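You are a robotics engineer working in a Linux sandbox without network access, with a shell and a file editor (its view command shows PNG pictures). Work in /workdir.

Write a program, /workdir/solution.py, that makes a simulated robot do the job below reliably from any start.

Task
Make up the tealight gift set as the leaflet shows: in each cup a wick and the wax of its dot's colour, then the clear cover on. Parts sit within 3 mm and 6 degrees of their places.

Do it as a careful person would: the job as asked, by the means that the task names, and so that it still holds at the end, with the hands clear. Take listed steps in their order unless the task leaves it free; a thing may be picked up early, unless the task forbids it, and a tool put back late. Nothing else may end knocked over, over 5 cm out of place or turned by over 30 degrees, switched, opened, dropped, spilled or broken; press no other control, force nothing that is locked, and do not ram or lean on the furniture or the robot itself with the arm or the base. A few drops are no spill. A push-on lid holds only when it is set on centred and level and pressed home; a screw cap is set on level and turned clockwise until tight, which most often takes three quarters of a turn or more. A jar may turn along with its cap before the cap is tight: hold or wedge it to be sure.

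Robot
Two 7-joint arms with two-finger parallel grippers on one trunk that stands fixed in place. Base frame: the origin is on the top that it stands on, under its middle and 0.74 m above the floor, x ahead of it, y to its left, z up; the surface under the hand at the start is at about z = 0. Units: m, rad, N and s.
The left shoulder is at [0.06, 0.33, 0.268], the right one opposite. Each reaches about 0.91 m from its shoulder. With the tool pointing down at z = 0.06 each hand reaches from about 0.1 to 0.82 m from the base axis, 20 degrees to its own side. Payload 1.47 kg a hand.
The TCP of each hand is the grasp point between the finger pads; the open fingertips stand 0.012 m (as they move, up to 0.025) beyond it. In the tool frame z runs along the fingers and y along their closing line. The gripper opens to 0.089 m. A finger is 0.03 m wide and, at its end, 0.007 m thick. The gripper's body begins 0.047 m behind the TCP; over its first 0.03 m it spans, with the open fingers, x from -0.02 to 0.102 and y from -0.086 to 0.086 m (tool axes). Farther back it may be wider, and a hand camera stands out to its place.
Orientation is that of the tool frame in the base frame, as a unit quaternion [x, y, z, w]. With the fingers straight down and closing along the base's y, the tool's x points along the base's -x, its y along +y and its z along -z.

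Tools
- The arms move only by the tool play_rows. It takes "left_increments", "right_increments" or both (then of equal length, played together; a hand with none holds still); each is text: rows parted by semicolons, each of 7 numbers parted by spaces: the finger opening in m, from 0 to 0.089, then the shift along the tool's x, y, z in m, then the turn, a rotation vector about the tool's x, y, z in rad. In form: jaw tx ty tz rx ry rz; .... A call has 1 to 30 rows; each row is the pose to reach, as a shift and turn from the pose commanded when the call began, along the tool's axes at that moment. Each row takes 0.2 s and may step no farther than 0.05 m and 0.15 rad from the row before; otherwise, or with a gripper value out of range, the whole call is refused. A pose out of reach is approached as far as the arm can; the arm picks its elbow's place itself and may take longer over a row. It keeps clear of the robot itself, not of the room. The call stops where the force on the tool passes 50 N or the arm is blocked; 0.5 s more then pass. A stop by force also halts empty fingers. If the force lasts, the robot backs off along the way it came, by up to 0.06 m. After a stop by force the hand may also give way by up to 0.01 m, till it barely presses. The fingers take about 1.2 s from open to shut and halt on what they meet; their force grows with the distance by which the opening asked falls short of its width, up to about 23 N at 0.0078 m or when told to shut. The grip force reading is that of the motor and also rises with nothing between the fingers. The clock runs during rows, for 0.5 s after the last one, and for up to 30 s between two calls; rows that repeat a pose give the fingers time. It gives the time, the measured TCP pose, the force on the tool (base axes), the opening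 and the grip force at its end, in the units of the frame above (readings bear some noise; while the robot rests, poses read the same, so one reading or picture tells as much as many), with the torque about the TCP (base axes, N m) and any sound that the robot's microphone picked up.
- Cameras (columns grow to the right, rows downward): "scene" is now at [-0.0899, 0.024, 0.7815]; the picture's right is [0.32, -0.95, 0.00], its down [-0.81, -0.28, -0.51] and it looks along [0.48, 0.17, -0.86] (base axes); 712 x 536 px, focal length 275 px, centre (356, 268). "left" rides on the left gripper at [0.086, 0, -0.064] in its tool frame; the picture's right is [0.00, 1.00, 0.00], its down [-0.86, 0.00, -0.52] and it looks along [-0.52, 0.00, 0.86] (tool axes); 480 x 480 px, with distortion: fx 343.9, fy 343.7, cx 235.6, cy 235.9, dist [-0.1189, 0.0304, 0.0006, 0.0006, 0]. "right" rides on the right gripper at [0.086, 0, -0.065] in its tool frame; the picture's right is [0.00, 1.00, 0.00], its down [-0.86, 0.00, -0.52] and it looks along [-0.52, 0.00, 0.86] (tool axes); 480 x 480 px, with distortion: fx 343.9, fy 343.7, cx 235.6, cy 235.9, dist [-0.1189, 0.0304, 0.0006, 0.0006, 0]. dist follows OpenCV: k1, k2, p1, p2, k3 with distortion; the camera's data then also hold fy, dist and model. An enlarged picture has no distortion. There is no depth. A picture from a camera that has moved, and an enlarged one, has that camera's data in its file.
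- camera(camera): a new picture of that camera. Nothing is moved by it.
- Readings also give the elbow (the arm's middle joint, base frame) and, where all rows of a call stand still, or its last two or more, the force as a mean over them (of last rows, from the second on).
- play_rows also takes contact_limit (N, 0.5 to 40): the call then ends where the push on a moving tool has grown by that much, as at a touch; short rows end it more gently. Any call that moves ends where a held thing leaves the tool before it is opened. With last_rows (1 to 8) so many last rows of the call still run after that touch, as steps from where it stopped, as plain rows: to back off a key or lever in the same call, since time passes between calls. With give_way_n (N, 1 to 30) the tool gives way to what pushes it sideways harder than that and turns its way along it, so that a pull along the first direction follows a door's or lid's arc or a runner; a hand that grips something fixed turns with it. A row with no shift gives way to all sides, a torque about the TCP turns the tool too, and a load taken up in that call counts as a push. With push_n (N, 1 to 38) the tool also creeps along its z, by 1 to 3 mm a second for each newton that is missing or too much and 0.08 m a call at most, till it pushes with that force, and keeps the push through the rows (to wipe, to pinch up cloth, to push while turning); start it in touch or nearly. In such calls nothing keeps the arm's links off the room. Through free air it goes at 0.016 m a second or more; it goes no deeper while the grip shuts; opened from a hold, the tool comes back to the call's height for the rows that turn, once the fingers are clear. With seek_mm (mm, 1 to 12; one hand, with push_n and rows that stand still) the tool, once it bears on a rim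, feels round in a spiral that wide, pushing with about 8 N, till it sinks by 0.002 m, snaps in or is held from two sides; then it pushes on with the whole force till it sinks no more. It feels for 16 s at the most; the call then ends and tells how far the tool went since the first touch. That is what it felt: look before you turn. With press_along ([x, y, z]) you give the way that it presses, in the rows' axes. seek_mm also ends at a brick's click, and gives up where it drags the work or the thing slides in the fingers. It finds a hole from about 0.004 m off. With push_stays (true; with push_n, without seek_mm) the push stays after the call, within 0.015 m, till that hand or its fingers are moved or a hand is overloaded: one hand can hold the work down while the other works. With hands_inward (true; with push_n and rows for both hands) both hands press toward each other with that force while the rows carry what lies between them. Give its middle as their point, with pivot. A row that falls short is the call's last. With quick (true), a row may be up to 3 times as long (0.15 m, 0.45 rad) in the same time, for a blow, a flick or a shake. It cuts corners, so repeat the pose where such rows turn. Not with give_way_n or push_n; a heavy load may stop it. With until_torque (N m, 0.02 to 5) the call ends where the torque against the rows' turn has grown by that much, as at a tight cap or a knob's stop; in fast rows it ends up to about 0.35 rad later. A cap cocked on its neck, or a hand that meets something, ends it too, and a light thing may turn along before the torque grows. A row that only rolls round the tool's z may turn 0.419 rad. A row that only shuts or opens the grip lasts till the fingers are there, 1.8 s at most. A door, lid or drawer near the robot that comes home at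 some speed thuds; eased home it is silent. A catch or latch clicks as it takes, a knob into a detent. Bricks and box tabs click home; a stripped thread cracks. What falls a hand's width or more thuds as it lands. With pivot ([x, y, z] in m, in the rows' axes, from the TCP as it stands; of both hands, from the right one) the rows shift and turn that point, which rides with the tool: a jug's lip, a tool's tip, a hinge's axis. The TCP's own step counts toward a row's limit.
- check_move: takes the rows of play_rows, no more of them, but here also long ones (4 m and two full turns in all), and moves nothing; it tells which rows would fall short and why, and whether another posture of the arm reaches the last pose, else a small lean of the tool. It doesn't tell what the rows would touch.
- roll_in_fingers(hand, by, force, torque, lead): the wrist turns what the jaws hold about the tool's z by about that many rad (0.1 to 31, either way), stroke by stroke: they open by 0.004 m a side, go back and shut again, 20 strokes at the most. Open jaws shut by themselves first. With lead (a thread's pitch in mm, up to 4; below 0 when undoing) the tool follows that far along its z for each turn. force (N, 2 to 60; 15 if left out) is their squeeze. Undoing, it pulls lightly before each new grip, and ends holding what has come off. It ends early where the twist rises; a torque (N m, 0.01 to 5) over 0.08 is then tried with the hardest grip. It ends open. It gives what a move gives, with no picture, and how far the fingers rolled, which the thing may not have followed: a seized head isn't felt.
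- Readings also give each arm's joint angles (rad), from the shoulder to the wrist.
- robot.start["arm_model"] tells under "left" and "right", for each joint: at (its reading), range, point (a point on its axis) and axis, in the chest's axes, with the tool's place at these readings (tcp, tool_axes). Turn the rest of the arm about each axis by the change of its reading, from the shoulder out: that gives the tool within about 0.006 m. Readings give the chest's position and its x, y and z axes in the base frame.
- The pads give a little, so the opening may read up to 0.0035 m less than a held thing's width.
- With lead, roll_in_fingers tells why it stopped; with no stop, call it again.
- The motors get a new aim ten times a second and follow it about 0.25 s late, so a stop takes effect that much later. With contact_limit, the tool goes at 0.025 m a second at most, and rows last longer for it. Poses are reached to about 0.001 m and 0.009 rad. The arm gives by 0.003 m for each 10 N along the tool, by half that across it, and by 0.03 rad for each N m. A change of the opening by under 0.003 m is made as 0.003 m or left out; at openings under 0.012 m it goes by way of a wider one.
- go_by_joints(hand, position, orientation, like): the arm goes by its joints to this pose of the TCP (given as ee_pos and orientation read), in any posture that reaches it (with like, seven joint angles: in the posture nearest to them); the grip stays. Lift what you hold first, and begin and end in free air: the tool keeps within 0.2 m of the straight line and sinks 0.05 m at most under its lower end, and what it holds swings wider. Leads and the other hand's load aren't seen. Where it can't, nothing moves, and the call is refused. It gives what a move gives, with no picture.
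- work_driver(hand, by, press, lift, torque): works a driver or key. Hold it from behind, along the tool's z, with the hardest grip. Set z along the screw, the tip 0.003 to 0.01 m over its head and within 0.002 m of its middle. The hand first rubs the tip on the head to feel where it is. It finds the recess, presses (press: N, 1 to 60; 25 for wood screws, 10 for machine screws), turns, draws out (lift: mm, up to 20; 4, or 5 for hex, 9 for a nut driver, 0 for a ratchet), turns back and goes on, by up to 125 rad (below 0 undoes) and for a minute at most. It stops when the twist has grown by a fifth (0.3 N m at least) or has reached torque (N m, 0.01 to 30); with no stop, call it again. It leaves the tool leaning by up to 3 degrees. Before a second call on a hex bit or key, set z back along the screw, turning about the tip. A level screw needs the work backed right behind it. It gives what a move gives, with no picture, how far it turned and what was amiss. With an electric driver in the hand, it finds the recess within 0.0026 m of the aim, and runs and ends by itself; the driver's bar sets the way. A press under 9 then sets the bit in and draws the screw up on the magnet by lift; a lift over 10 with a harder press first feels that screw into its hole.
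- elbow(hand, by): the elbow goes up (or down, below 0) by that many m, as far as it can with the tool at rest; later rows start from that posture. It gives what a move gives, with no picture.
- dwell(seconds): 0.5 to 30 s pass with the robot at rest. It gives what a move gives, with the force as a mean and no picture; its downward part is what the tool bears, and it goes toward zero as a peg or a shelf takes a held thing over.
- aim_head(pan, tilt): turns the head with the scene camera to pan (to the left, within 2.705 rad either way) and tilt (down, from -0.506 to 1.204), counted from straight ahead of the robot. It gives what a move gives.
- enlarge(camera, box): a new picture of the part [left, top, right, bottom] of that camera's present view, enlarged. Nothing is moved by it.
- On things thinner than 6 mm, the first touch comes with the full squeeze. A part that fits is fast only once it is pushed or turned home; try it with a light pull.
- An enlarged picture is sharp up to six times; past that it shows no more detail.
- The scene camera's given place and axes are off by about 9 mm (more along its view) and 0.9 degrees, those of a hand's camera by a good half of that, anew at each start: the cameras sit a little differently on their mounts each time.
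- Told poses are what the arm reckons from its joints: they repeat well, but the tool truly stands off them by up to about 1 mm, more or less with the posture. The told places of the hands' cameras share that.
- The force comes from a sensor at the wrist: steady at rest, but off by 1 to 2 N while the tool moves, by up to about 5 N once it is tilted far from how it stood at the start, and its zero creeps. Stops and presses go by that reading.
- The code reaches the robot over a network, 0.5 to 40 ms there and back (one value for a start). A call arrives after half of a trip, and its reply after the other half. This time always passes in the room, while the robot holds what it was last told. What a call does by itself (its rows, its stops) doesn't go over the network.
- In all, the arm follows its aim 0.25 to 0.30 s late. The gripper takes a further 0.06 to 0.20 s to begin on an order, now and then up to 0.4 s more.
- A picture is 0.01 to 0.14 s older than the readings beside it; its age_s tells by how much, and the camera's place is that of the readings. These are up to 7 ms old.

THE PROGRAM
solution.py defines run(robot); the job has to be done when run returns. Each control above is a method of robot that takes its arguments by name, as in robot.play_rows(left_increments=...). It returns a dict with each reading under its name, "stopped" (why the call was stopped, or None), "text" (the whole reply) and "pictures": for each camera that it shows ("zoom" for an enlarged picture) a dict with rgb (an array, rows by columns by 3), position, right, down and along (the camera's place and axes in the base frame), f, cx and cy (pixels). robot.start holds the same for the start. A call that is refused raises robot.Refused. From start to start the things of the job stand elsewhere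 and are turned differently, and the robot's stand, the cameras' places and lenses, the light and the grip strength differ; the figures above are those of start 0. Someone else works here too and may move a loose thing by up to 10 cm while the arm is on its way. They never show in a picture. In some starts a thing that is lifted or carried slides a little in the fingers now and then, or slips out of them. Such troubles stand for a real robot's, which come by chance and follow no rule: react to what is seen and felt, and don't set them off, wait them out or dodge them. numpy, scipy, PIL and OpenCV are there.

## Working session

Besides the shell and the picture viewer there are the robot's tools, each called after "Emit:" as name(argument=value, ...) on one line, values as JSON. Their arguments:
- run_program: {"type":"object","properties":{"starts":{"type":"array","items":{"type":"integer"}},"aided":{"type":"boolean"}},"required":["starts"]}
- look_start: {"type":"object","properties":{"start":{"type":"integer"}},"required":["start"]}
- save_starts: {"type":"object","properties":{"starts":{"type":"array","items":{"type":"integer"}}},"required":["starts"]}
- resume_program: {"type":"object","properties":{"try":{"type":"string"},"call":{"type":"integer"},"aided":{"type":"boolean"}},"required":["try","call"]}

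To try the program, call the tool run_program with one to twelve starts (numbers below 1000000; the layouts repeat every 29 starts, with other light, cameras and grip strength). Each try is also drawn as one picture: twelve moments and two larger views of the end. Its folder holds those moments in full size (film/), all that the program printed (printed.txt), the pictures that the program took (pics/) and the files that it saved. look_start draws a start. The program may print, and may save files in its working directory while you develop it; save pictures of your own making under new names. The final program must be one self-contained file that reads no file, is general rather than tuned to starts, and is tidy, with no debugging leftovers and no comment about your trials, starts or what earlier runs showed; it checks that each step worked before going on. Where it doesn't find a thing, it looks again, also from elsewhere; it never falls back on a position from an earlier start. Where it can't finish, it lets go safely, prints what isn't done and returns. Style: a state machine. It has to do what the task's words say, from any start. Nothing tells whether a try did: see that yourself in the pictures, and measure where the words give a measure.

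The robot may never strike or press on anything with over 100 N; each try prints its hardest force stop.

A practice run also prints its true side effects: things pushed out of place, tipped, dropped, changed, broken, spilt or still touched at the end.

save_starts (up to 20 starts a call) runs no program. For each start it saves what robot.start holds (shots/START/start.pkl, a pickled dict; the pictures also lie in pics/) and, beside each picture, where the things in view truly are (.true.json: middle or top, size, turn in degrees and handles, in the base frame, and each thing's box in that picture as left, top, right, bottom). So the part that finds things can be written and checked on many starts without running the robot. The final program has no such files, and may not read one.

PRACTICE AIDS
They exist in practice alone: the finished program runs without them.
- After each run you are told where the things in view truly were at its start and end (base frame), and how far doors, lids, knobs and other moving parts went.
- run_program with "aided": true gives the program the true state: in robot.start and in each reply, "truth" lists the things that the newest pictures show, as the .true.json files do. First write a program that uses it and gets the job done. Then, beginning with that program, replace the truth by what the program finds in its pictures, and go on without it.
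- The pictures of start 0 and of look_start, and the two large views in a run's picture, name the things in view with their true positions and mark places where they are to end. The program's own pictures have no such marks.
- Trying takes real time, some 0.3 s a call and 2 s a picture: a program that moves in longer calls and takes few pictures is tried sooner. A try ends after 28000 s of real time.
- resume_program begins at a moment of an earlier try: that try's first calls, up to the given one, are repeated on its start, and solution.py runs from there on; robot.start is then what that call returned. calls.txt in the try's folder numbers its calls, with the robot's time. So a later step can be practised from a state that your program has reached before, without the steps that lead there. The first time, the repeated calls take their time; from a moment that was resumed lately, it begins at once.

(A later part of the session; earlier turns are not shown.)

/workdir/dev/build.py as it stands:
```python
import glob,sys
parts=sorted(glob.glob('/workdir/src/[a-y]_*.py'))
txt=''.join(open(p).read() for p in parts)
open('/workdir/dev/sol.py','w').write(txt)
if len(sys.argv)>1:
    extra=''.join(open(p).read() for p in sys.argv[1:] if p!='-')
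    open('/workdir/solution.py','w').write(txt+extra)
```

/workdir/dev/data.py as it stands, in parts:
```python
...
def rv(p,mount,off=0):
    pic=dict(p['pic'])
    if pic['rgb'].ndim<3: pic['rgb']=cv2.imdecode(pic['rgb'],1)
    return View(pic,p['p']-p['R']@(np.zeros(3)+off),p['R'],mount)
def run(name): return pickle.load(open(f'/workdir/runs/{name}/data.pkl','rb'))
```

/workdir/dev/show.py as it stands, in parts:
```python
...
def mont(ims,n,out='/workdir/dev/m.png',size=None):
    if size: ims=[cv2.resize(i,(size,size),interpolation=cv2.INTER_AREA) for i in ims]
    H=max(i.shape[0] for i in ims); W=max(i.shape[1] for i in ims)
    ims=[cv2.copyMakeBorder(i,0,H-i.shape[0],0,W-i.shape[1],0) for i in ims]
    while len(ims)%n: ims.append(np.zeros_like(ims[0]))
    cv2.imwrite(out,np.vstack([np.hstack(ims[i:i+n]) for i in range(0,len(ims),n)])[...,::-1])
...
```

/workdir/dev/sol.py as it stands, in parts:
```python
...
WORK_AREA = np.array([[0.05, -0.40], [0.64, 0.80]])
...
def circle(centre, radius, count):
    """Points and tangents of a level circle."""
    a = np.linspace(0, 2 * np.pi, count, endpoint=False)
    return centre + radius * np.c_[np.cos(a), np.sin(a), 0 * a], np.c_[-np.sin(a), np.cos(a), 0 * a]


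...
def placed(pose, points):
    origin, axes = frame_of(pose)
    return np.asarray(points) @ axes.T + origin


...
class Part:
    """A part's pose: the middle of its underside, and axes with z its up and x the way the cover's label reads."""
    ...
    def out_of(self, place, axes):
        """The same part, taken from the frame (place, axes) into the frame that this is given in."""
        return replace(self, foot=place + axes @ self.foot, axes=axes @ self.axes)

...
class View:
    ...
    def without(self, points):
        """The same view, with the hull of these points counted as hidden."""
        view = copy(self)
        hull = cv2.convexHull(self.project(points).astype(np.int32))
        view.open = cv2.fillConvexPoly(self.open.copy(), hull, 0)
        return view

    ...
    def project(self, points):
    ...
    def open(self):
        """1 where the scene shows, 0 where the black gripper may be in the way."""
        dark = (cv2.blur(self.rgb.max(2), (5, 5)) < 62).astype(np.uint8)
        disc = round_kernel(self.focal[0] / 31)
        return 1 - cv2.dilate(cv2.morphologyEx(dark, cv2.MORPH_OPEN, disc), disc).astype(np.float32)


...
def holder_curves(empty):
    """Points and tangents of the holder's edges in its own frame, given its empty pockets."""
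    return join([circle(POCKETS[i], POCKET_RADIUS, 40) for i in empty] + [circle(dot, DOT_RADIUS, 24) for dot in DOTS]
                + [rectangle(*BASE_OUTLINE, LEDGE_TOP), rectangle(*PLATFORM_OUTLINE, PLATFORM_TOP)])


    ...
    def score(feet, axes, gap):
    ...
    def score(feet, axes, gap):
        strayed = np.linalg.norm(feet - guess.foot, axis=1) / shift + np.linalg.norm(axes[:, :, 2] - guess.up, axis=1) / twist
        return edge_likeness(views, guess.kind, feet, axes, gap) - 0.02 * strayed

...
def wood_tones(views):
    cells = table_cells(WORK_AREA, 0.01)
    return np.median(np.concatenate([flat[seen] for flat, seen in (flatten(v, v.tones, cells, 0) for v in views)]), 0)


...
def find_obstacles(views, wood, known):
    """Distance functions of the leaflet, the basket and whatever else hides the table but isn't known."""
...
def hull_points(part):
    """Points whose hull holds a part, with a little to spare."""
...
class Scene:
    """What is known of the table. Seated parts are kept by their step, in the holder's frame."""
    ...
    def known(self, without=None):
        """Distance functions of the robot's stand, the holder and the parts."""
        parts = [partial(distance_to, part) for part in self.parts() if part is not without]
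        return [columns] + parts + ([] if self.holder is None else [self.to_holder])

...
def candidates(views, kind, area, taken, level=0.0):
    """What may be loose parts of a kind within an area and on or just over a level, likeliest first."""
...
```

```bash
cd /workdir && cat src/d_parts.py src/e_edges.py; cat dev/spy.py dev/data.py dev/lg.py dev/show.py
```

```text
# ---------------------------------------------------------------- finding cups and waxes

MAP_STEP = 0.0025
RANDOM = np.random.default_rng(0)


def table_cells(area, step=MAP_STEP):
    """A grid of table points (x, y) over the area [low corner, high corner]."""
    return np.stack(np.meshgrid(*(np.arange(a, b, step) for a, b in area.T), indexing="ij"), -1)


def flatten(view, image, cells, z):
    """An image of the view laid onto the level z, and where that is seen."""
    pixels = view.project(np.dstack([cells, np.full(cells.shape[:2], z)]))
    return sample(image, pixels), view.shows(pixels)


def mosaic(views, images, cells, z, wanted=True):
    """The mean of the views' images laid onto the level z; 0 where no view sees it."""
    total, count = np.zeros((2,) + cells.shape[:2], np.float32)
    for view, image in zip(views, images):
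        corners = view.on_level(grid([0, view.size[0]], [0, view.size[1]]), z)[:, :2]
        near = wanted & ((cells >= corners.min(0)) & (cells <= corners.max(0))).all(2)
        pixels = view.project(np.c_[cells[near], np.full(near.sum(), z)])
        seen = view.shows(pixels)
        total[near] += sample(image, pixels) * seen
        count[near] += seen
    return total / np.maximum(count, 1)


def peaks(scores, cells, spacing, least, count):
    best = (scores >= least) & (scores == ndimage.maximum_filter(scores, int(spacing / MAP_STEP) | 1))
    found = []
    for point in cells[best][np.argsort(-scores[best])]:
        if len(found) < count and all(np.linalg.norm(point - other) > spacing / 2 for other in found):
            found.append(point)
    return found


def evidence(view, kind):
    """An image that rises by 1 or more from the table to a part of this kind."""
    if kind in WAXES[:3]:
        return view.tint / (-0.25 if kind == "teal" else 0.25)
    return view.warmth / -0.14


def round_spots(views, kind, area, count):
    """Table points where the views show a round patch that may be this kind of part."""
    cells = table_cells(area)
    radius = SIZES[kind][0]
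    inner, outer = (radius - 0.008, radius + (0.007 if kind == "cup" else 0.012))
    total, weight = np.zeros((2,) + cells.shape[:2])
    for view in views:
        image = (view.hues == WAXES.index(kind)).astype(np.float32) if kind in WAXES[:3] else evidence(view, kind)
        flat, seen = flatten(view, image, cells, 0.023)
        if kind not in WAXES[:3]:
            seen &= np.abs(flatten(view, view.tint, cells, 0.023)[0]) < 0.2
        flat = np.where(seen, flat, np.nan)
        for way in circle(0, 1, 12)[0][:, :2] / MAP_STEP:
            inside, outside = (ndimage.shift(flat, np.round(-way * r), order=0, cval=np.nan) for r in (inner, outer))
            known = np.isfinite(inside + outside)
            total += np.where(known, np.clip(inside - outside, -1, 1), 0)
            weight += known
    return peaks(total / (weight + 4), cells, 0.03, 0.35, count)


def rims(kind, feet, axes, eye, count=24):
    """Points, tangents and visibility of the upper and lower rim of cylinders, each rim as far as it is outline."""
    radius, height = SIZES[kind]
    outward, along = (v @ axes.transpose(0, 2, 1) for v in circle(0, 1, count))
    up = axes[:, None, :, 2]
    low = feet[:, None] + radius * outward + CHAMFER * up
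    high = low + (height - CHAMFER - (kind in WAXES) * CHAMFER) * up
    side_seen = ((eye - low) * outward).sum(2) > 0
    return ((high, along, side_seen != (((eye - high) * up).sum(2) > 0)),
            (low, along, side_seen != (((eye - low) * up).sum(2) < 0)))


def outline_contrast(view, image, kind, feet, axes, gap):
    """Sum of the evidence's fall across each pose's outline, and the number of points seen."""
    high, low = rims(kind, feet, axes, view.place)
    if kind == "cup":
        facing = ((view.place - high[0][:, :1]) * axes[:, None, :, 2]).sum(2) > 0.03
        points, tangents, visible = high[0], high[1], np.broadcast_to(facing, high[2].shape)
    else:
        points, tangents, visible = (np.concatenate(pair, 1) for pair in zip(high, low))
    pixels, across = normals(view, points, tangents)
    across *= np.sign(((pixels - pixels.mean(1, keepdims=True)) * across).sum(2, keepdims=True))
    across *= gap * view.scale(feet[0])
    seen = visible & view.shows(pixels + across)
    fall = np.clip(sample(image, pixels - across) - sample(image, pixels + across), -1, 2.5)
    fall = np.where(fall > 1, 0.9 + 0.1 * fall, fall)
    if kind not in WAXES[:3]:
        fall *= np.abs(sample(view.tint, pixels - 2 * across)) < 0.2
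    return (fall * seen).sum(1), seen.sum(1)


def hole_darkness(view, feet, axes):
    """How clearly a wax's hole shows in the middle of its top, from 0 to 1; and whether it is in sight."""
    tops = feet + axes[:, :, 2] * SIZES["cream"][1]
    ring = view.project(tops[:, None] + circle(0, 0.006, 6)[0] @ axes.transpose(0, 2, 1))
    depth = sample(view.light, ring).min(1) - sample(view.light, view.project(tops))
    seen = view.shows(ring).all(1) & ((unit(view.place - tops) * axes[:, :, 2]).sum(1) > 0.3)
    return np.clip(depth / 0.6, 0, 1) * seen, seen


def blotchiness(views, part):
    """How uneven the light is over a part's top: low for a wax, high for the mirror inside a cup."""
    rings = np.array([circle(UP * SIZES[part.kind][1], r, 24)[0] for r in np.arange(0.005, 0.0151, 0.002)])
    steps = []
    for view in views:
        pixels = view.project(rings @ part.axes.T + part.foot)
        if view.shows(pixels).all() and unit(view.place - part.top) @ part.up > 0.4:
            steps.append(np.abs(np.diff(sample(view.light, pixels), 2, axis=0)).mean())
    return np.median(steps) if steps else np.nan


def colour_at(views, point):
    """The name of the colour that the views show round a point; cream stands for any pale one."""
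    pixels = [view.project(circle(point, 0.004, 8)[0]) for view in views]
    tones = np.concatenate([sample(view.tones, p)[view.shows(p)] for view, p in zip(views, pixels)])
    return WAXES[hue_of(np.median(tones, 0))] if len(tones) else None


def looks_like(views, part):
    """Whether the views show a part's colour where it is, and tell a cup and the cream wax apart."""
    if part.kind in WAXES and colour_at(views, part.middle + UP * 0.012) != part.kind:
        return False
    blotchy = blotchiness(views, part) if part.kind in ("cup", "cream") else np.nan
    return not (blotchy < 0.04 if part.kind == "cup" else blotchy > 0.04)


def afloat(kind, feet, axes):
    """By how much poses sink into the table or hang above a board."""
    lowest = feet[:, 2] - foot_height(kind, axes[:, 2, 2])
    return np.maximum(np.abs(lowest - BOARD_TOP / 2) - BOARD_TOP / 2 - 0.0015, 0)


def climb(kind, score, feet, axes, rounds, pivot=0.7):
    """Random search for the best pose. Each round is (sampling gap, shift, turn) and keeps the best few."""
    lever = SIZES[kind][1] * pivot
    for gap, shift, twist in rounds:
        best = np.argsort(-score(feet, axes, gap))[:12].repeat(30)
        noise = RANDOM.normal(size=(2, len(best), 3)) * RANDOM.random((len(best), 1))
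        noise[:, ::30] = 0
        held = feet[best] + axes[best, :, 2] * lever + noise[0] * shift
        axes = turn(noise[1] * twist) @ axes[best]
        feet = held - axes[:, :, 2] * lever
    scores = score(feet, axes, rounds[-1][0])
    return Part(kind, feet[scores.argmax()], axes[scores.argmax()], scores.max())


def resting(kind, spot, reach, step, axes, pivot):
    """Poses on the table or on a board, with the point `pivot` of the way up the axis near the spot."""
    offsets = grid(*[np.arange(-reach, reach + 1e-6, step)] * 2, [0, BOARD_TOP])
    feet = -axes[:, :, 2] * SIZES[kind][1] * pivot + np.r_[spot, 0]
    feet[:, 2] = foot_height(kind, axes[:, 2, 2])
    return (feet[:, None] + offsets).reshape(-1, 3), axes.repeat(len(offsets), 0)


def facing_views(views, spot):
    """The few views that show most of a spot."""
    ring = circle(np.r_[spot, 0.02], 0.025, 8)[0]
    shown = [view.shows(view.project(ring)).sum() * view.scale(ring[0]) ** 0.5 for view in views]
    return [views[i] for i in np.argsort(shown)[::-1][:4] if shown[i] > 0.3 * max(shown)]


def fit_round(views, kind, spot):
    """The pose of a loose cup or wax near a spot, with a score of about 1 for a sure find."""
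    views = facing_views(views, spot)
    if not views:
        return Part(kind, np.r_[spot, 0])
    images = [evidence(view, kind) for view in views]

    def score(feet, axes, gap):
        fall, seen = np.sum([outline_contrast(view, image, kind, feet, axes, gap)
                             for view, image in zip(views, images)], 0)
        total = fall / (np.maximum(seen, 36) + 4)
        if kind != "cup":
            dark, seen = np.sum([hole_darkness(view, feet, axes) for view in views], 0)
            total *= 1 - min(0.0004 / gap, 0.4) * (1 - dark / np.maximum(seen, 1))
        return total - 40 * afloat(kind, feet, axes) - 0.03 * np.sqrt(np.abs(1 - axes[:, 2, 2]))

    axes = np.concatenate([[np.eye(3)], tilted([0.4], 8), tilted([np.pi / 2], 12)])
    feet, axes = resting(kind, spot, 0.009, 0.003, axes, 1 if kind == "cup" else 0.5)
    rounds = [(0.004, 0.003, 0.2), (0.003, 0.002, 0.15), (0.002, 0.0015, 0.1), (0.0015, 0.001, 0.06),
              (0.001, 0.0007, 0.04), (0.001, 0.0005, 0.03), (0.001, 0.0003, 0.02)]
    return climb(kind, score, feet, axes, rounds)


# ---------------------------------------------------------------- parts by their edges

def stem_outline(feet, up, eye):
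    """Points, tangents and visibility of the outlines of wicks' stems: the rounded tip and the two sides."""
    tip = feet + up * (SIZES["wick"][1] - STEM_RADIUS)
    side = unit(np.cross(up, tip - eye))
    onward = unit(np.cross(tip - eye, side))
    angle, level = np.linspace(-1, 1, 5)[:, None, None], np.linspace(COLLAR_TOP + 0.001, 0.036, 12)[:, None, None]
    points = np.vstack([tip + STEM_RADIUS * (np.cos(angle) * onward + np.sin(angle) * side),
                        feet + level * up + STEM_RADIUS * side, feet + level * up - STEM_RADIUS * side])
    tangents = np.vstack([np.cos(angle) * side - np.sin(angle) * onward, np.tile(up, (2 * len(level), 1, 1))])
    return points.swapaxes(0, 1), tangents.swapaxes(0, 1), np.ones((len(feet), len(points)), bool)


def part_curves(kind, feet, axes, eye):
    """Points, tangents and visibility of the edges that parts at these poses show to the eye."""
    radius, height = SIZES[kind]
    facing = (((eye - feet) * axes[:, :, 2]).sum(1) > height * (kind != "wick"))[:, None]

    def posed(curve, visible=True):
        points, tangents = (v @ axes.transpose(0, 2, 1) for v in curve)
        return points + feet[:, None], tangents, np.broadcast_to(visible, points.shape[:2])

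    if kind == "cover":
        label = [segment((x, -radius, height), (x, radius, height), 16) for x in (-LABEL_HALF_LENGTH, LABEL_HALF_LENGTH)]
        return posed(join([rectangle(COVER_HALF_LENGTH, -radius, radius, height), *label]))
    if kind == "wick":
        def ring(level, ring_radius, count, whole=False):
            points, tangents, _ = posed(circle(UP * level, ring_radius, count))
            return points, tangents, whole | (((eye - points) * (points - points.mean(1, keepdims=True))).sum(2) > 0)

        return join_rows([ring(DISC_HEIGHT, radius, 32, facing), ring(0, radius, 16, ~facing), ring(COLLAR_TOP, COLLAR_RADIUS, 12),
                          ring(DISC_HEIGHT, COLLAR_RADIUS, 12), stem_outline(feet, axes[:, :, 2], eye)])
    high, low = rims(kind, feet, axes, eye, 48)
    outward = unit(high[0] - high[0].mean(1, keepdims=True))
    if kind == "cup":
        mouth, throat = posed(circle(UP * height, CUP_MOUTH, 48)), posed(circle(UP * (height - CHAMFER), CUP_THROAT, 48))
        bevel_seen = ((eye - high[0]) * (0.65 * axes[:, None, :, 2] - outward)).sum(2, keepdims=True) > 0
        inner = np.where(bevel_seen, throat[0], mouth[0]), mouth[1], mouth[2] & facing
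        return join_rows([(*high[:2], high[2] | facing), inner, low])
    side_seen = ((eye - high[0]) * outward).sum(2) > 0
    bevel_seen = ((eye - high[0]) * (outward + axes[:, None, :, 2])).sum(2) > 0
    return join_rows([posed(circle(UP * height, radius - CHAMFER, 48), facing & (side_seen | ~bevel_seen)),
                      posed(circle(UP * height, HOLE_RADIUS, 16), facing), (*high[:2], bevel_seen), low])


def join_rows(curves):
    return tuple(np.concatenate(part, 1) for part in zip(*curves))


def edge_contrast(view, kind, feet, axes, gap):
    """Sum of the change of tone across each pose's edges, at most 1 a point, and the number of points seen."""
    points, tangents, visible = part_curves(kind, feet, axes, view.place)
    pixels, across = normals(view, points, tangents)
    across *= gap * view.scale(feet[0])
    seen = visible & view.shows(pixels) & (points[..., 2] > view.floor)
    change = np.linalg.norm((sample(view.tones, pixels + across) - sample(view.tones, pixels - across)) * EDGE_GAIN, axis=2)
    return (np.tanh(change / 0.25) * seen).sum(1), seen.sum(1)


def nudged(part, x, pivot):
    """A part shifted by x[:3] and turned by x[3:] about a pivot."""
    twist = turn(x[3:])
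    return replace(part, foot=pivot + x[:3] + twist @ (part.foot - pivot), axes=twist @ part.axes)


def refine(views, part, reaches, stiffness):
    """A part's pose fitted to its edges; its score becomes the share of them that was found."""
    def curves(x, view):
        moved = nudged(part, x, part.top)
        return [v[0] for v in part_curves(part.kind, moved.foot[None], moved.axes[None], view.place)]

    x, share = fit_edges(views, curves, np.zeros(6), reaches, stiffness)
    return replace(nudged(part, x, part.top), score=share)


def edge_likeness(views, kind, feet, axes, gap):
    change, seen = np.sum([edge_contrast(view, kind, feet, axes, gap) for view in views], 0)
    return change / (seen + 8)


def refit(views, guess, shift, twist):
    """A part's pose by its edges alone, within about `shift` and `twist` of a guess; a sure find scores over 0.5."""
    def score(feet, axes, gap):
        strayed = np.linalg.norm(feet - guess.foot, axis=1) / shift + np.linalg.norm(axes[:, :, 2] - guess.up, axis=1) / twist
        return edge_likeness(views, guess.kind, feet, axes, gap) - 0.02 * strayed

    moves = RANDOM.uniform(-1, 1, (2, 2000, 3))
    rounds = [(max(shift * k / 2, 0.0004), shift * k, twist * k) for k in (0.6, 0.35, 0.2, 0.1)]
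    found = climb(guess.kind, score, guess.foot + moves[0] * shift, turn(moves[1] * twist) @ guess.axes, rounds)
    fits = [refine(views, part, (0.0007, 0.0004, 0.0003), np.array([30, 30, 100, 2, 2, 2])) for part in (guess, found)]
    best = max(fits, key=lambda part: score(part.foot[None], part.axes[None], 0.0004)[0])
    return replace(best, score=edge_likeness(views, best.kind, best.foot[None], best.axes[None], 0.0004)[0])


def level_shift(view, part, reach):
    """The level shift that best lays a part on its edges in one view, and how much like it the view then looks."""
    best = np.zeros(3)
    for step, gap in ((reach / 5, 0.001), (reach / 15, 0.0005), (reach / 50, 0.0004)):
        shifts = best + grid(*[np.arange(-5, 6) * step] * 2, [0])
        scores = edge_likeness([view], part.kind, part.foot + shifts, np.tile(part.axes, (len(shifts), 1, 1)), gap)
        best = shifts[(scores - 8 * np.linalg.norm(shifts, axis=1)).argmax()]
    return best, scores.max()


def fit_held(view, expected):
    """The pose of a part between the fingers, in the tool frame: it can only slide and swing in the pads' plane."""
    def scores(feet, axes, gap):
        strayed = np.linalg.norm((feet - expected.foot) * [2, 2, 1], axis=1) + 0.02 * np.linalg.norm(axes[:, :, 2] - expected.up, axis=1)
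        return edge_likeness([view], expected.kind, feet, axes, gap) - 0.1 * np.sqrt(strayed / 0.01)

    steps = np.arange(-6, 6.1) * 0.0015
    swing = np.arange(-6, 6.1) * (0.02 if expected.kind == "cover" else 0.07)
    moves = grid(steps, [0], steps + 0.003, [0], swing, [0])
    twists = turn(moves[:, 3:])
    rough = scores(expected.top + moves[:, :3] + twists @ (expected.foot - expected.top), twists @ expected.axes, 0.0008)
    stiffness = np.array([200, 1000, 100, 20, 5, 20] if expected.kind == "wick" else [30, 30, 30, 20, 1, 1])

    def best_of(starts):
        fits = [refine([view], part, (0.0008, 0.0004, 0.0003), stiffness) for part in starts]
        return max(fits, key=lambda part: scores(part.foot[None], part.axes[None], 0.0003)[0] + part.score / 2)

    part = best_of([expected] + [nudged(expected, moves[i], expected.top) for i in np.argsort(-rough)[:2]])
    ray = unit(part.top - view.place)
    return best_of(replace(part, foot=part.foot + ray * step) for step in (0, -0.003, 0.003))


import pickle, time, traceback
np.set_printoptions(precision=4, suppress=True, linewidth=250)
NAMES={'deep metal cup':'cup','pressed wax blank':'wax','waxed wick':'wick','clear cover':'cover','tealight holder':'holder'}
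CAP=3600
class SpyRobot:
    def __init__(s,robot,log): s.r=robot; s.start=robot.start; s.Refused=robot.Refused; s.log=log; s.truth=[]; s.n=0; s.last=robot.start
    def __getattr__(s,name):
        def call(**k):
            s.n+=1
            try: o=getattr(s.r,name)(**k)
            except s.Refused as e: print(f'   #{s.n} {name} REFUSED',e,k if name!='play_rows' else '',file=s.log); raise
            if o.get('truth') is not None and name in('camera','enlarge'): s.truth=[t for t in o['truth'] if 'size' in t]
            if name in('camera','enlarge'): s.pic=o['pictures']['left' if name=='camera' else 'zoom']
            else: s.last=o
            snd=[l for l in o['text'].split('\n') if 'sound' in l.lower() or 'microphone' in l.lower()]
            if (o.get('stopped') and 'as much as was asked' not in o['stopped']) or snd or 'seek_mm' in k: print(f'   #{s.n} {name} stop:',str(o.get('stopped'))[:130],snd,'p',o.get('left_ee_pos'),'F',o.get('left_wrist_force'),'w',o.get('left_grip_width'),[l for l in o['text'].split('\n') if not l.startswith(('left_','right_','clock','chest','head'))] if 'seek_mm' in k else '',file=s.log)
            return o
        return call
class SpyMachine(Machine):
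    def __init__(s,robot):
        s.log=open('log.txt','w',buffering=1); s.data=[]; s.state=None; s.t0=time.time()
        super().__init__(SpyRobot(robot,s.log))
        for n in 'make_room survey calibrate take_stock seek_wicks choose locate grasp carry insert verify inspect search_holder set_down recover finish'.split():
            if hasattr(s,n): setattr(s,n,s.wrap(n,getattr(s,n)))
    def wrap(s,n,f):
        def g(*a):
            s.state=n; s.data.append(dict(state=n,step=s.step,call=s.robot.n,part=s.pk(s.part),held=s.pk(s.held),holder=s.scene.holder,loose=[s.pk(p) for p in s.scene.loose],seated={k:s.pk(p) for k,p in s.scene.seated.items()},pics=[],colours=s.colours))
            if n!='choose': print(f'[{n}] {s.step} call {s.robot.n} clock {s.robot.last["clock"]:.0f} real {time.time()-s.t0:.0f} cpu {time.process_time():.0f}',file=s.log)
            if time.time()-s.t0>CAP: raise KeyboardInterrupt
            try: r=f(*a)
            except Exception as e: print('  !! SETBACK' if isinstance(e,(Setback,s.robot.Refused)) else traceback.format_exc(),e,'w',s.arm.width,file=s.log); raise
            if n in('take_stock','seek_wicks','search_holder') and r==s.choose:
                T=[t for d in s.data[-5:] for p in d['pics'] for t in p['truth']]
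                print('      loose',len(s.scene.loose),'missing',[k for k in SIZES if s.missing(k)>0],[s.fmt(p,T) for p in s.scene.loose if p.tilt>0.1 or 'err' not in s.fmt(p,T)],file=s.log)
            return r
        return g
    def travel(s,goal):
        q0=s.arm.joints
        try: super().travel(goal)
        finally:
            if goal.joints is not None:
                r=s.arm.row_to(goal.place,goal.axes); d=np.abs(s.arm.joints-goal.joints)[3:].max()
                s.data[-1].setdefault('moves',[]).append((q0,goal.joints,s.arm.joints,goal.place,goal.axes,r))
                if d>1.3 or s.arm.joints[3]>3.12 or np.linalg.norm(r[:3])>0.004 or np.linalg.norm(r[3:])>0.02: print('   travel to',goal.place,'left',r,'q',s.arm.joints.round(2),'plan',goal.joints.round(2),file=s.log)
    def dump(s):
        if time.time()-getattr(s,'td',s.t0)>600: s.td=time.time(); s.save()
    def save(s): pickle.dump(dict(data=s.data,mount=s.mount,start={k:v for k,v in s.robot.start.items() if k!='pictures'}),open('data.pkl','wb'))
    def pk(s,p): return p and (p.kind,p.foot,p.axes,p.score)
    def snap(s,box=None):
        p0,R0=s.arm.place,s.arm.axes; v=super().snap(box); creep=s.arm.row_to(p0,R0)
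        pic=dict(s.robot.pic); pic['rgb']=cv2.imencode('.png',pic['rgb'])[1]
        s.data[-1]['pics'].append(dict(pic=pic,p=s.arm.place,R=s.arm.axes,w=s.arm.width,truth=s.robot.truth,box=box,creep=creep,held=s.pk(s.held)))
        return v
    def fmt(s,a,T=None):
        if isinstance(a,list): return '['+', '.join(s.fmt(x) for x in a)+']'
        if isinstance(a,Part):
            k='wax' if a.kind in WAXES else a.kind
            T=[t for t in (T or s.robot.truth) if NAMES.get(t['name'])==k]
            x=min(T,key=lambda t:np.linalg.norm(a.middle-t['centre'])) if T else None
            e=f" err{((a.middle-x['centre'])*1000).round(1)} t{x['tilt']}" if x and np.linalg.norm(a.middle-x['centre'])<0.02 else ''
            return f"<{a.kind} {(a.middle*1000).round(1)} up{a.up.round(2)} t{np.degrees(a.tilt):.0f} s{a.score:.2f}{e}>"
        if isinstance(a,float): return f'{a:.3f}'
        return str(a)
    def note(s,*a):
        extra=''
        if a[0] in('holder','calibrated'): extra=[(t['centre'],t['yaw']) for t in s.robot.truth if 'holder' in t['name']]
        if a[0]=='held': extra='world '+s.fmt(a[1].out_of(s.arm.place,s.arm.axes))+s.fmt(a[2].out_of(s.arm.place,s.arm.axes))
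        print('  ',*[s.fmt(x) for x in a],extra,file=s.log)
def run(robot):
    m=SpyMachine(robot)
    try: m.run()
    except KeyboardInterrupt: print('CAP')
    finally: m.save()
    print('calls',m.robot.n,'real',round(time.time()-m.t0))
import sys; sys.path.insert(0,'/workdir/dev')
from dbg import *
import glob,os
def rv(p,mount,off=0):
    pic=dict(p['pic'])
    if pic['rgb'].ndim<3: pic['rgb']=cv2.imdecode(pic['rgb'],1)
    return View(pic,p['p']-p['R']@(np.zeros(3)+off),p['R'],mount)
def run(name): return pickle.load(open(f'/workdir/runs/{name}/data.pkl','rb'))
import sys,re
# usage: lg.py run pattern  -> lines matching pattern with the step
for name in sys.argv[2:]:
    step=''; print('==',name)
    for l in open(f'/workdir/runs/{name}/log.txt'):
        m=re.match(r"\[(\w+)\] (None|\('\w+', \w+\)) call (\d+)",l)
        if m: step=m[1][:4]+re.sub(r"[(', )]",'',m[2])+'#'+m[3]
        if re.search(sys.argv[1],l): print(step,re.sub(r'\s+',' ',l).replace(' up[0. 0. 1.]','').replace('[ ','[')[:int(__import__('os').environ.get('W',230))])
import sys,pickle,cv2,numpy as np,glob
def load(s):
    return pickle.load(open(sorted(glob.glob(f'/workdir/runs/00[78]_start{s}/data.pkl'))[-1],'rb'))
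def mont(ims,n,out='/workdir/dev/m.png',size=None):
    if size: ims=[cv2.resize(i,(size,size),interpolation=cv2.INTER_AREA) for i in ims]
    H=max(i.shape[0] for i in ims); W=max(i.shape[1] for i in ims)
    ims=[cv2.copyMakeBorder(i,0,H-i.shape[0],0,W-i.shape[1],0) for i in ims]
    while len(ims)%n: ims.append(np.zeros_like(ims[0]))
    cv2.imwrite(out,np.vstack([np.hstack(ims[i:i+n]) for i in range(0,len(ims),n)])[...,::-1])
if __name__=='__main__':
    D=load(sys.argv[1]); tags=sys.argv[2].split(',')
    mont([d['pic']['rgb'] for d in D['data'] if d['tag'] in tags],int(sys.argv[3]),size=int(sys.argv[4]) if len(sys.argv)>4 else None)
```

```bash
cd /workdir && cat dev/dbg.py | head -40; cat > dev/t146.py <<'EOF'
from data import *
from show import mont
D=run('014_start146'); mount=D['mount']
sv=[d for d in D['data'] if d['state']=='survey']
print(len(sv),[len(d['pics']) for d in sv])
views=[rv(p,mount) for p in sv[0]['pics']]
T={}
for p in sv[0]['pics']:
    for t in p['truth']: T[t['name']+str(np.round(t['centre'],2))]=t
for k,t in T.items(): print(k,t.get('size'),t.get('yaw'),t.get('tilt'))
mont([v.rgb for v in views[5:]],3,size=400)
EOF
cd dev && python3 build.py && python3 t146.py
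```

```text
import sys,time,pickle; sys.path.insert(0,'/workdir/dev')
import show
from sol import *
np.set_printoptions(precision=4,suppress=True,linewidth=200)
def crop(v,centre,pts=(),half=0.04,img=None,size=240):
    c=v.project(np.array(centre)); h=half*v.scale(np.array(centre)); k=size/(2*h)
    M=np.array([[k,0,size/2-k*c[0]],[0,k,size/2-k*c[1]]])
    im=cv2.warpAffine(v.rgb if img is None else np.dstack([np.clip(img,0,255)]*3).astype(np.uint8),M,(size,size),flags=cv2.INTER_LINEAR)
    for P,col in pts:
        if len(P):
            for u in v.project(np.array(P))*k+M[:,2]:
                if (u>=0).all() and (u<size-1).all(): im[int(u[1]):int(u[1])+2,int(u[0]):int(u[0])+2]=col
    return im
def rimpts(p,v):
    a,b=rims(p.kind,p.foot[None],p.axes[None],v.place)
    return np.vstack([a[0][0] if p.kind=='cup' else a[0][a[2]],b[0][b[2]],[p.top]])
KINDS={'deep metal cup':'cup','pressed wax blank':'cream','waxed wick':'wick','clear cover':'cover'}
def curvepts(p,v):
    a=part_curves(p.kind,p.foot[None],p.axes[None],v.place); return a[0][a[2]]
10 [10, 10, 9, 9, 10, 10, 9, 9, 10, 10]
tealight holder[0.25 0.12 0.01] [0.22, 0.074, 0.024] -6.0 0
deep metal cup[0.25 0.24 0.02] [0.041, 0.041, 0.019] 148.0 0
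pressed wax blank[ 0.26 -0.18  0.02] [0.036, 0.036, 0.024] 175.0 0
deep metal cup[0.24 0.36 0.02] [0.041, 0.041, 0.019] 167.0 0
pressed wax blank[ 0.32 -0.21  0.02] [0.036, 0.036, 0.024] 95.0 0
deep metal cup[0.34 0.37 0.02] [0.041, 0.041, 0.019] 139.0 0
pressed wax blank[ 0.3  -0.06  0.02] [0.036, 0.036, 0.024] -130.0 28
deep metal cup[0.42 0.34 0.02] [0.041, 0.041, 0.019] 99.0 0
pressed wax blank[ 0.39 -0.03  0.01] [0.036, 0.036, 0.024] -37.0 0
clear cover[ 0.4  -0.18  0.03] [0.209, 0.053, 0.046] -90.0 0
wax board[ 0.32 -0.18  0.  ] [0.24, 0.22, 0.009] -90.0 0
gift set leaflet[0.61 0.09 0.13] [0.42, 0.193, 0.265] -89.0 0
folded teal t-shirt[ 0.38 -0.48  0.03] [0.286, 0.372, 0.02] -89.0 0
folded teal t-shirt[ 0.4  -0.47  0.01] [0.286, 0.372, 0.02] -91.0 0
cup board[0.32 0.34 0.  ] [0.22, 0.22, 0.009] -90.0 0
waxed wick[0.47 0.3  0.  ] [0.015, 0.014, 0.038] -65.0 99
waxed wick[0.43 0.44 0.03] [0.015, 0.014, 0.038] 163.0 0
washing basket[0.32 0.64 0.04] [0.3, 0.23, 0.085] -90.0 0
waxed wick[0.25 0.48 0.02] [0.015, 0.014, 0.038] -149.0 39
waxed wick[0.29 0.48 0.02] [0.015, 0.014, 0.038] -117.0 49
```

View /workdir/dev/m.png

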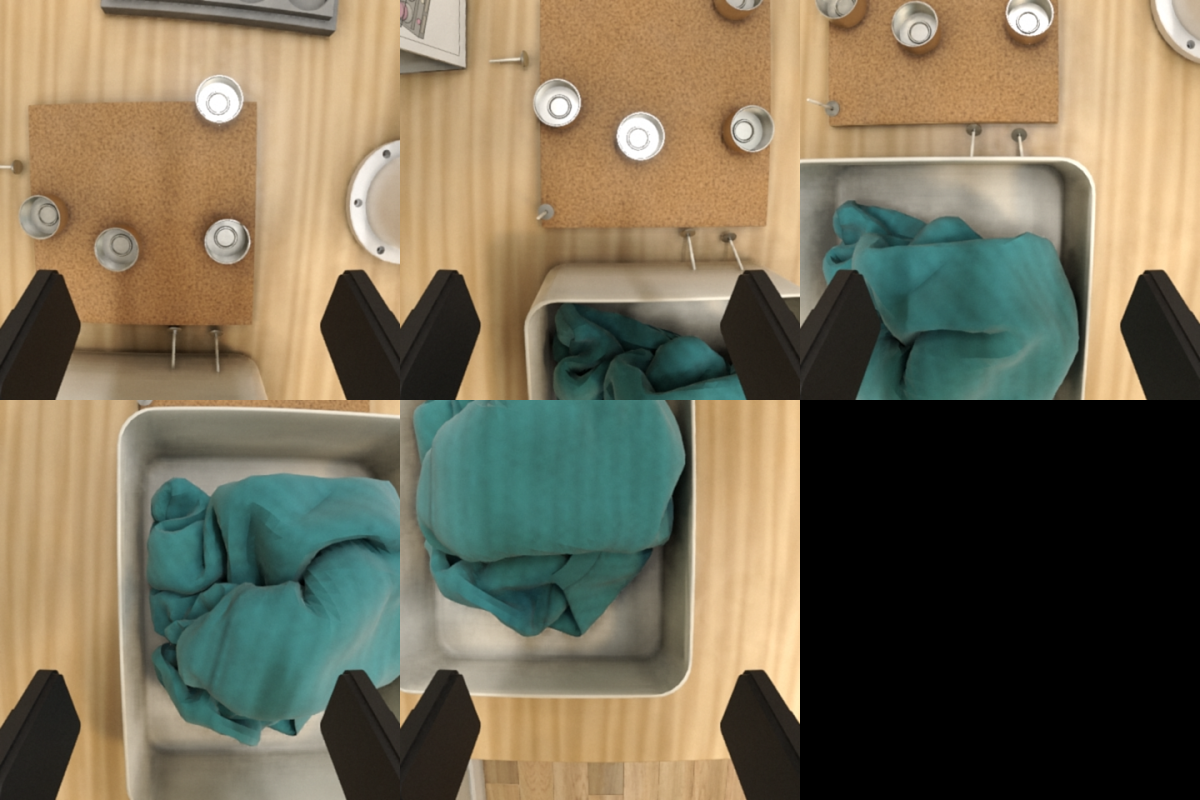

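```bash
cd /workdir/dev && cat tstock.py | head -60; cat > t146.py <<'EOF'
from data import *
import sol
from show import mont
D=run('014_start146'); mount=D['mount']
sv=[d for d in D['data'] if d['state']=='survey']
views=[rv(p,mount) for p in sv[0]['pics']]
sw=[d for d in D['data'] if d['state']=='seek_wicks'][0]
sc=Scene(holder=sw['holder'],loose=[Part(*p) for p in sw['loose']])
wood=wood_tones(views); known=sc.known()
op=sol.polish
def pol(score,pose,*a):
    r=op(score,pose,*a); print(score.__name__,pose,r); return r
sol.polish=pol
obs=find_obstacles(views,wood,lambda points: np.min([s(points) for s in known],0))
print(len(obs))
taken=lambda points: np.min([s(points)-0.003 for s in known]+[s(points) for s in obs],0)<0.001
for g in candidates(views,'wick',WORK_AREA,taken): print(g.middle,np.degrees(g.tilt).round(),round(g.score,2))
EOF
python3 t146.py
```

```text
from data import *
import sol, multiprocessing as mp
cv2.setNumThreads(1)
np.set_printoptions(precision=1)
C=pickle.load(open('dev/cal2.pkl','rb'))
NAMES={'deep metal cup':'cup','pressed wax blank':'wax','waxed wick':'wick','clear cover':'cover'}
def sweeps(name):
    D=run(name); mount=C[name][0] if name in C else D['mount']
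    if '008' in name: yield 0,[rv(d,mount) for d in D['data'] if d['tag']=='survey'],D['things'],np.r_[C[name][1],0],{}
    else:
        n=0
        for d,e in zip(D['data'],D['data'][1:]):
            if d['state']=='survey' and not d['held'] and len(d['pics'])>5 and n<3:
                n+=1; T={(t['name'],tuple(t['centre'])):t for p in d['pics'] for t in p['truth']}
                V=[rv(p,mount,d['offset']) for p in d['pics']]
                if name in C and d['call']<100: h=np.r_[C[name][1],0]
                else: h=track_holder(facing_views(V,d['holder'][:2]),np.r_[d['holder'][:3],0],[i for i in range(4) if ('cup',i) not in d['seated']])[0] if d['holder'] is not None else np.r_[find_holder(V),0]
                yield d['call'],V,list(T.values()),h,{k:Part(*p) for k,p in d['seated'].items()}
def job(name):
    out=[]
    for call,V,T,h,seated in sweeps(name):
        m=Machine.__new__(Machine); m.scene=Scene(h,obstacles=[lambda p:p[...,2]+1]); m.scene.seated=seated; m.sweep=V; t0=time.time()
        line=f'{name} {call}:'
        T=[t for t in T if t['name'] in NAMES and m.scene.to_holder(np.r_[t['centre'][:2],0.01])>0]
        def match(p):
            k='wax' if p.kind in WAXES else p.kind
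            x=min([t for t in T if NAMES[t['name']]==k],key=lambda t:np.linalg.norm(p.middle-t['centre']),default=None)
            return x if x and np.linalg.norm(p.middle-x['centre'])<0.008 else None
        got=[]
        for kind in ('cover',*WAXES,'cup','wick'):
            if kind=='wick': m.map_obstacles()
            for p in candidates(V,kind,WORK_AREA,m.taken):
                if not m.is_new(p) or p.score<(0.42 if kind=='wick' else 0.45): continue
                x=match(p)
                if x: got.append(x); m.scene.loose.append(p)
                if not x: line+=f' FALSE {kind} {p.score:.2f}@{(p.middle*1000).round().astype(int).tolist()}'
                elif p.score<0.75 or np.linalg.norm(p.middle-x['centre'])>0.003: line+=f' {kind} {p.score:.2f} e{np.linalg.norm(p.middle-x["centre"])*1000:.0f}'
        for t in T:
            if t not in got: line+=f" MISS {NAMES[t['name']]} {t['centre']} t{t['tilt']}"
        out.append(line+f' ({time.time()-t0:.0f}s)')
    return out
if __name__=='__main__':
    with mp.Pool(2) as pool:
        for out in pool.imap(job,sys.argv[1:] or list(C)): print('\n'.join(out),flush=True)
leaflet_score [0.61   0.095  1.5769] (np.float64(0.5226522491824243), array([0.6092, 0.0899, 1.5852]))
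rim_score [0.32  0.64  1.575] (np.float64(0.6487456445891382), array([0.3194, 0.64  , 1.5711]))
rim_score [0.32 0.57 1.6 ] (np.float64(0.2874188243149775), array([0.3196, 0.5724, 1.5775]))
rim_score [0.32 0.71 1.55] (np.float64(0.2878417125031536), array([0.3191, 0.7041, 1.5747]))
3
[0.43   0.4388 0.028 ] 0.0 0.7
[0.1825 0.5651 0.0144] 114.0 0.67
[0.1819 0.5611 0.013 ] 112.0 0.66
[0.1819 0.5601 0.0137] 98.0 0.63
[0.1832 0.5766 0.0162] 109.0 0.62
[0.183  0.5897 0.0162] 109.0 0.6
[0.182  0.5663 0.0138] 98.0 0.6
[ 0.2433 -0.3299  0.0259] 32.0 0.42
[0.1824 0.7844 0.014 ] 111.0 0.39
[0.1817 0.7846 0.0119] 110.0 0.38
[0.185  0.7839 0.0202] 30.0 0.38
[0.1852 0.7862 0.0202] 30.0 0.37
[ 0.2609 -0.3271  0.0293] 28.0 0.36
[0.1818 0.7587 0.0134] 99.0 0.33
```

```bash
cd /workdir/dev && cat exp.py | head -50; W=220 python3 lg.py 'SETBACK|holder|pick' 014_start166 | tail -32; cat > t166.py <<'EOF'
from data import *
from show import mont
ims=[]
for name in ('014_start166','014_start150'):
    D=run(name); mount=D['mount']
    for d in [d for d in D['data'] if d['state']=='carry' and d['step'][0]=='cover' and d['pics']][:2]:
        p=d['pics'][0]; v=rv(p,mount); held=Part(*p['held']).out_of(p['p'],p['R'])
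        w=v.without(hull_points(held))
        im=(v.rgb*(0.6+0.4*w.open[...,None])).astype(np.uint8)
        pts,_=holder_curves([])
        for u in v.project(placed(d['holder'],pts)):
            cv2.circle(im,tuple(int(x) for x in u),1,(255,0,0),-1)
        ims.append(im); print(name,p['p'],p['R'][:,0],p['R'][:,2],d['holder'])
mont(ims,3,size=400)
EOF
python3 t166.py
```

```text
np.set_printoptions(precision=2,suppress=True,linewidth=200)
def run(robot):
    m=Machine(robot); m.make_room(); a=m.arm; K=a.model; log=open('log.txt','w')
    def show(t,o=None):
        o=o or robot.dwell(seconds=0.5); a.read(o); print(t,a.joints,'elb',K.forward(a.joints)[2][0],'p',a.place.round(3),'t',round(o['clock']),o.get('stopped') or '',file=log)
    def home(p,q7):
        q=K.best(np.array(p),pointing(np.pi))[0]; q[6]=q7; a.swing(q); show(f'home {p}')
    def roll(by,step):
        n=int(abs(by)/step)+1
        for rows in np.array_split(np.arange(1,n+1),n//25+1):
            k=np.arange(1,len(rows)+1)*by/n
            a.play(np.c_[np.zeros((len(k),5)),k])
        show(f'roll {by} step {step}')
    def elbow(by=0.3): show(f'elbow {by}',robot.elbow(hand='left',by=by))
    home([0.27,-0.03,0.25],1.5); roll(-3,0.1); elbow(); roll(3,0.1); elbow()
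    home([0.27,-0.03,0.25],1.5); roll(-3,0.4); roll(-1,0.4); elbow(); roll(5,0.4); elbow()
    home([0.33,0.3,0.22],1.5); roll(-3,0.1); elbow(); roll(3,0.1); elbow(); roll(-3,0.4); roll(-1,0.4); elbow()
    home([0.3,0.1,0.3],0)
    for tw in ([-0.97,-0.33,2.08,1.95,0.4,1.1,-0.2],[-1.66,1.05,1.94,2.45,-0.95,1.55,-1.8]):
        q=np.array(tw); p,R=(v[0] for v in K.forward(q)[:2]); print('twist at',p,file=log)
        a.swing(q); show('twisted'); elbow(); elbow()
        try: a.swing(K.best(a.place,a.axes)[0]); show('swung')
        except robot.Refused as e: print(e,file=log)
carrwick0#240  holder [0.2515 0.2884 0.0431 0.0002] 0.894 [([0.252, 0.283, 0.012], 2.0)] 
graswick1#270  pick [0.2559 0.5976 0.0583] [-0.0765 0.2855 -0.9553] 0.121 <wick [3.3 0. 30.7] up[-0.3 0. -0.96] t163 s0.86> 
carrwick1#282  holder [0.2516 0.2883 0.0424 0.0003] 0.862 [([0.252, 0.283, 0.012], 2.0)] 
graswick2#312  pick [0.3354 0.606 0.059 ] [0. 0.1494 -0.9888] 0.065 <wick [1.6 0. 31.1] up[-0.15 0. -0.99] t171 s0.86> 
carrwick2#324  holder [0.2514 0.2884 0.0423 0.0003] 0.865 [([0.252, 0.283, 0.012], 2.0)] 
graswick3#357  pick [0.1199 0.6044 0.0258] [0.8291 0.1456 -0.5398] 1.987 <wick [-12.7 0. 19.5] up[-0.68 -0. -0.73] t137 s0.79> 
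graswick3#390  pick [0.2993 0.4992 0.0592] [0. 0. -1.] 0.019 <wick [0. 0. 31.2] up[0. 0. -1.] t180 s0.90> 
carrwick3#401  holder [0.2516 0.288 0.0446 0.0004] 0.909 [([0.252, 0.283, 0.012], 2.0)] 
graswax0#428  pick [0.2085 0.0751 0.0485] [-0.2175 0.3767 -0.9004] 0.198 <pink [3.9 0. 28.6] up[-0.43 0. -0.9 ] t154 s1.04> 
carrwax0#440  holder [0.2517 0.2884 0.0406 0.0003] 0.909 [([0.252, 0.283, 0.012], 2.0)] 
graswax1#469  pick [0.2658 -0.0581 0.0496] [0.209 0.209 -0.9553] 0.112 <cream [2.7 -0. 29.1] up[-0.3 0. -0.96] t163 s1.04> 
carrwax1#480  holder [0.2517 0.2882 0.0431 0.0002] 0.913 [([0.252, 0.283, 0.012], 2.0)] 
graswax2#510  pick [0.2113 -0.0091 0.0534] [-0.0205 0.0512 -0.9985] 0.024 <purple [1.3 -0. 29.4] up[-0.15 -0. -0.99] t171 s0.82> 
carrwax2#522  holder [0.2517 0.2883 0.0424 0.0003] 0.883 [([0.252, 0.283, 0.012], 2.0)] 
graswax3#552  pick [0.3268 0.1189 0.0415] [0. 0. -1.] 0.025 <teal [0. 0. 29.5] up[0. 0. -1.] t180 s1.01> 
carrwax3#563  holder [0.2519 0.2881 0.0422 -0.0002] 0.956 [([0.252, 0.283, 0.012], 2.0)] 
grascoverNone#592  pick [0.35 -0.0403 0.0562] [0.0002 0.2955 -0.9553] 0.078 <cover [2.1 -0. 24.7] up[-0.3 0. -0.96] t163 s0.80> 
carrcoverNone#603  holder [0.2516 0.2883 0.0444 0. ] 0.000 [([0.252, 0.283, 0.012], 2.0)] 
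carrcoverNone#603  !! SETBACK the holder has been moved w 0.0536 
survcoverNone#606  holder [0.2516 0.2883 0.0444 0.0006] [0.000] [([0.252, 0.283, 0.012], 2.0)] 
survcoverNone#606  !! SETBACK the holder is not in sight w 0.0536 
survcoverNone#630  holder [0.2512 0.2884 0.0428 0.0005] [0.770] [([0.252, 0.283, 0.012], 2.0)] 
carrcoverNone#658  holder [0.2512 0.2884 0.0428 0. ] 0.000 [([0.252, 0.283, 0.012], 2.0)] 
carrcoverNone#658  !! SETBACK the holder has been moved w 0.0532 
survcoverNone#661  holder [0.2512 0.2879 0.0442 0. ] [0.792] [([0.252, 0.283, 0.012], 2.0)] 
grascoverNone#703  pick [0.2402 -0.039 0.057 ] [0. 0. -1.] 0.212 <cover [0. 0. 25.] up[0. 0. -1.] t180 s0.76> 
grascoverNone#730  pick [0.2407 -0.0402 0.057 ] [0. 0. -1.] 0.014 <cover [0. 0. 25.] up[0. 0. -1.] t180 s0.79> 
grascoverNone#755  pick [0.2402 -0.039 0.057 ] [0. 0. -1.] 0.014 <cover [0. 0. 25.] up[0. 0. -1.] t180 s0.76> 
grascoverNone#780  pick [0.2415 -0.038 0.057 ] [0. 0. -1.] 0.014 <cover [0. 0. 25.] up[0. 0. -1.] t180 s0.76> 
grascoverNone#805  pick [0.2407 -0.0402 0.057 ] [0. 0. -1.] 0.014 <cover [0. 0. 25.] up[0. 0. -1.] t180 s0.75> 
grascoverNone#830  pick [0.2415 -0.0407 0.057 ] [0. 0. -1.] 0.014 <cover [0. 0. 25.] up[0. 0. -1.] t180 s0.75> 
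set_coverNone#841  !! SETBACK the part can't be taken so that it goes on its seat w 0.058 
014_start166 [0.2551 0.3583 0.1272] [ 0.9565  0.041  -0.2889] [-0.2887 -0.0101 -0.9574] [0.2516 0.2883 0.0444 0.0006]
014_start166 [0.2544 0.3584 0.128 ] [ 0.954   0.0429 -0.2967] [-0.2966 -0.0106 -0.955 ] [0.2512 0.2884 0.0428 0.0005]
014_start150 [0.2964 0.1023 0.1284] [ 0.933  -0.3599  0.0016] [ 0.0023  0.0016 -1.    ] [0.3216 0.1679 2.7714 0.0001]
```

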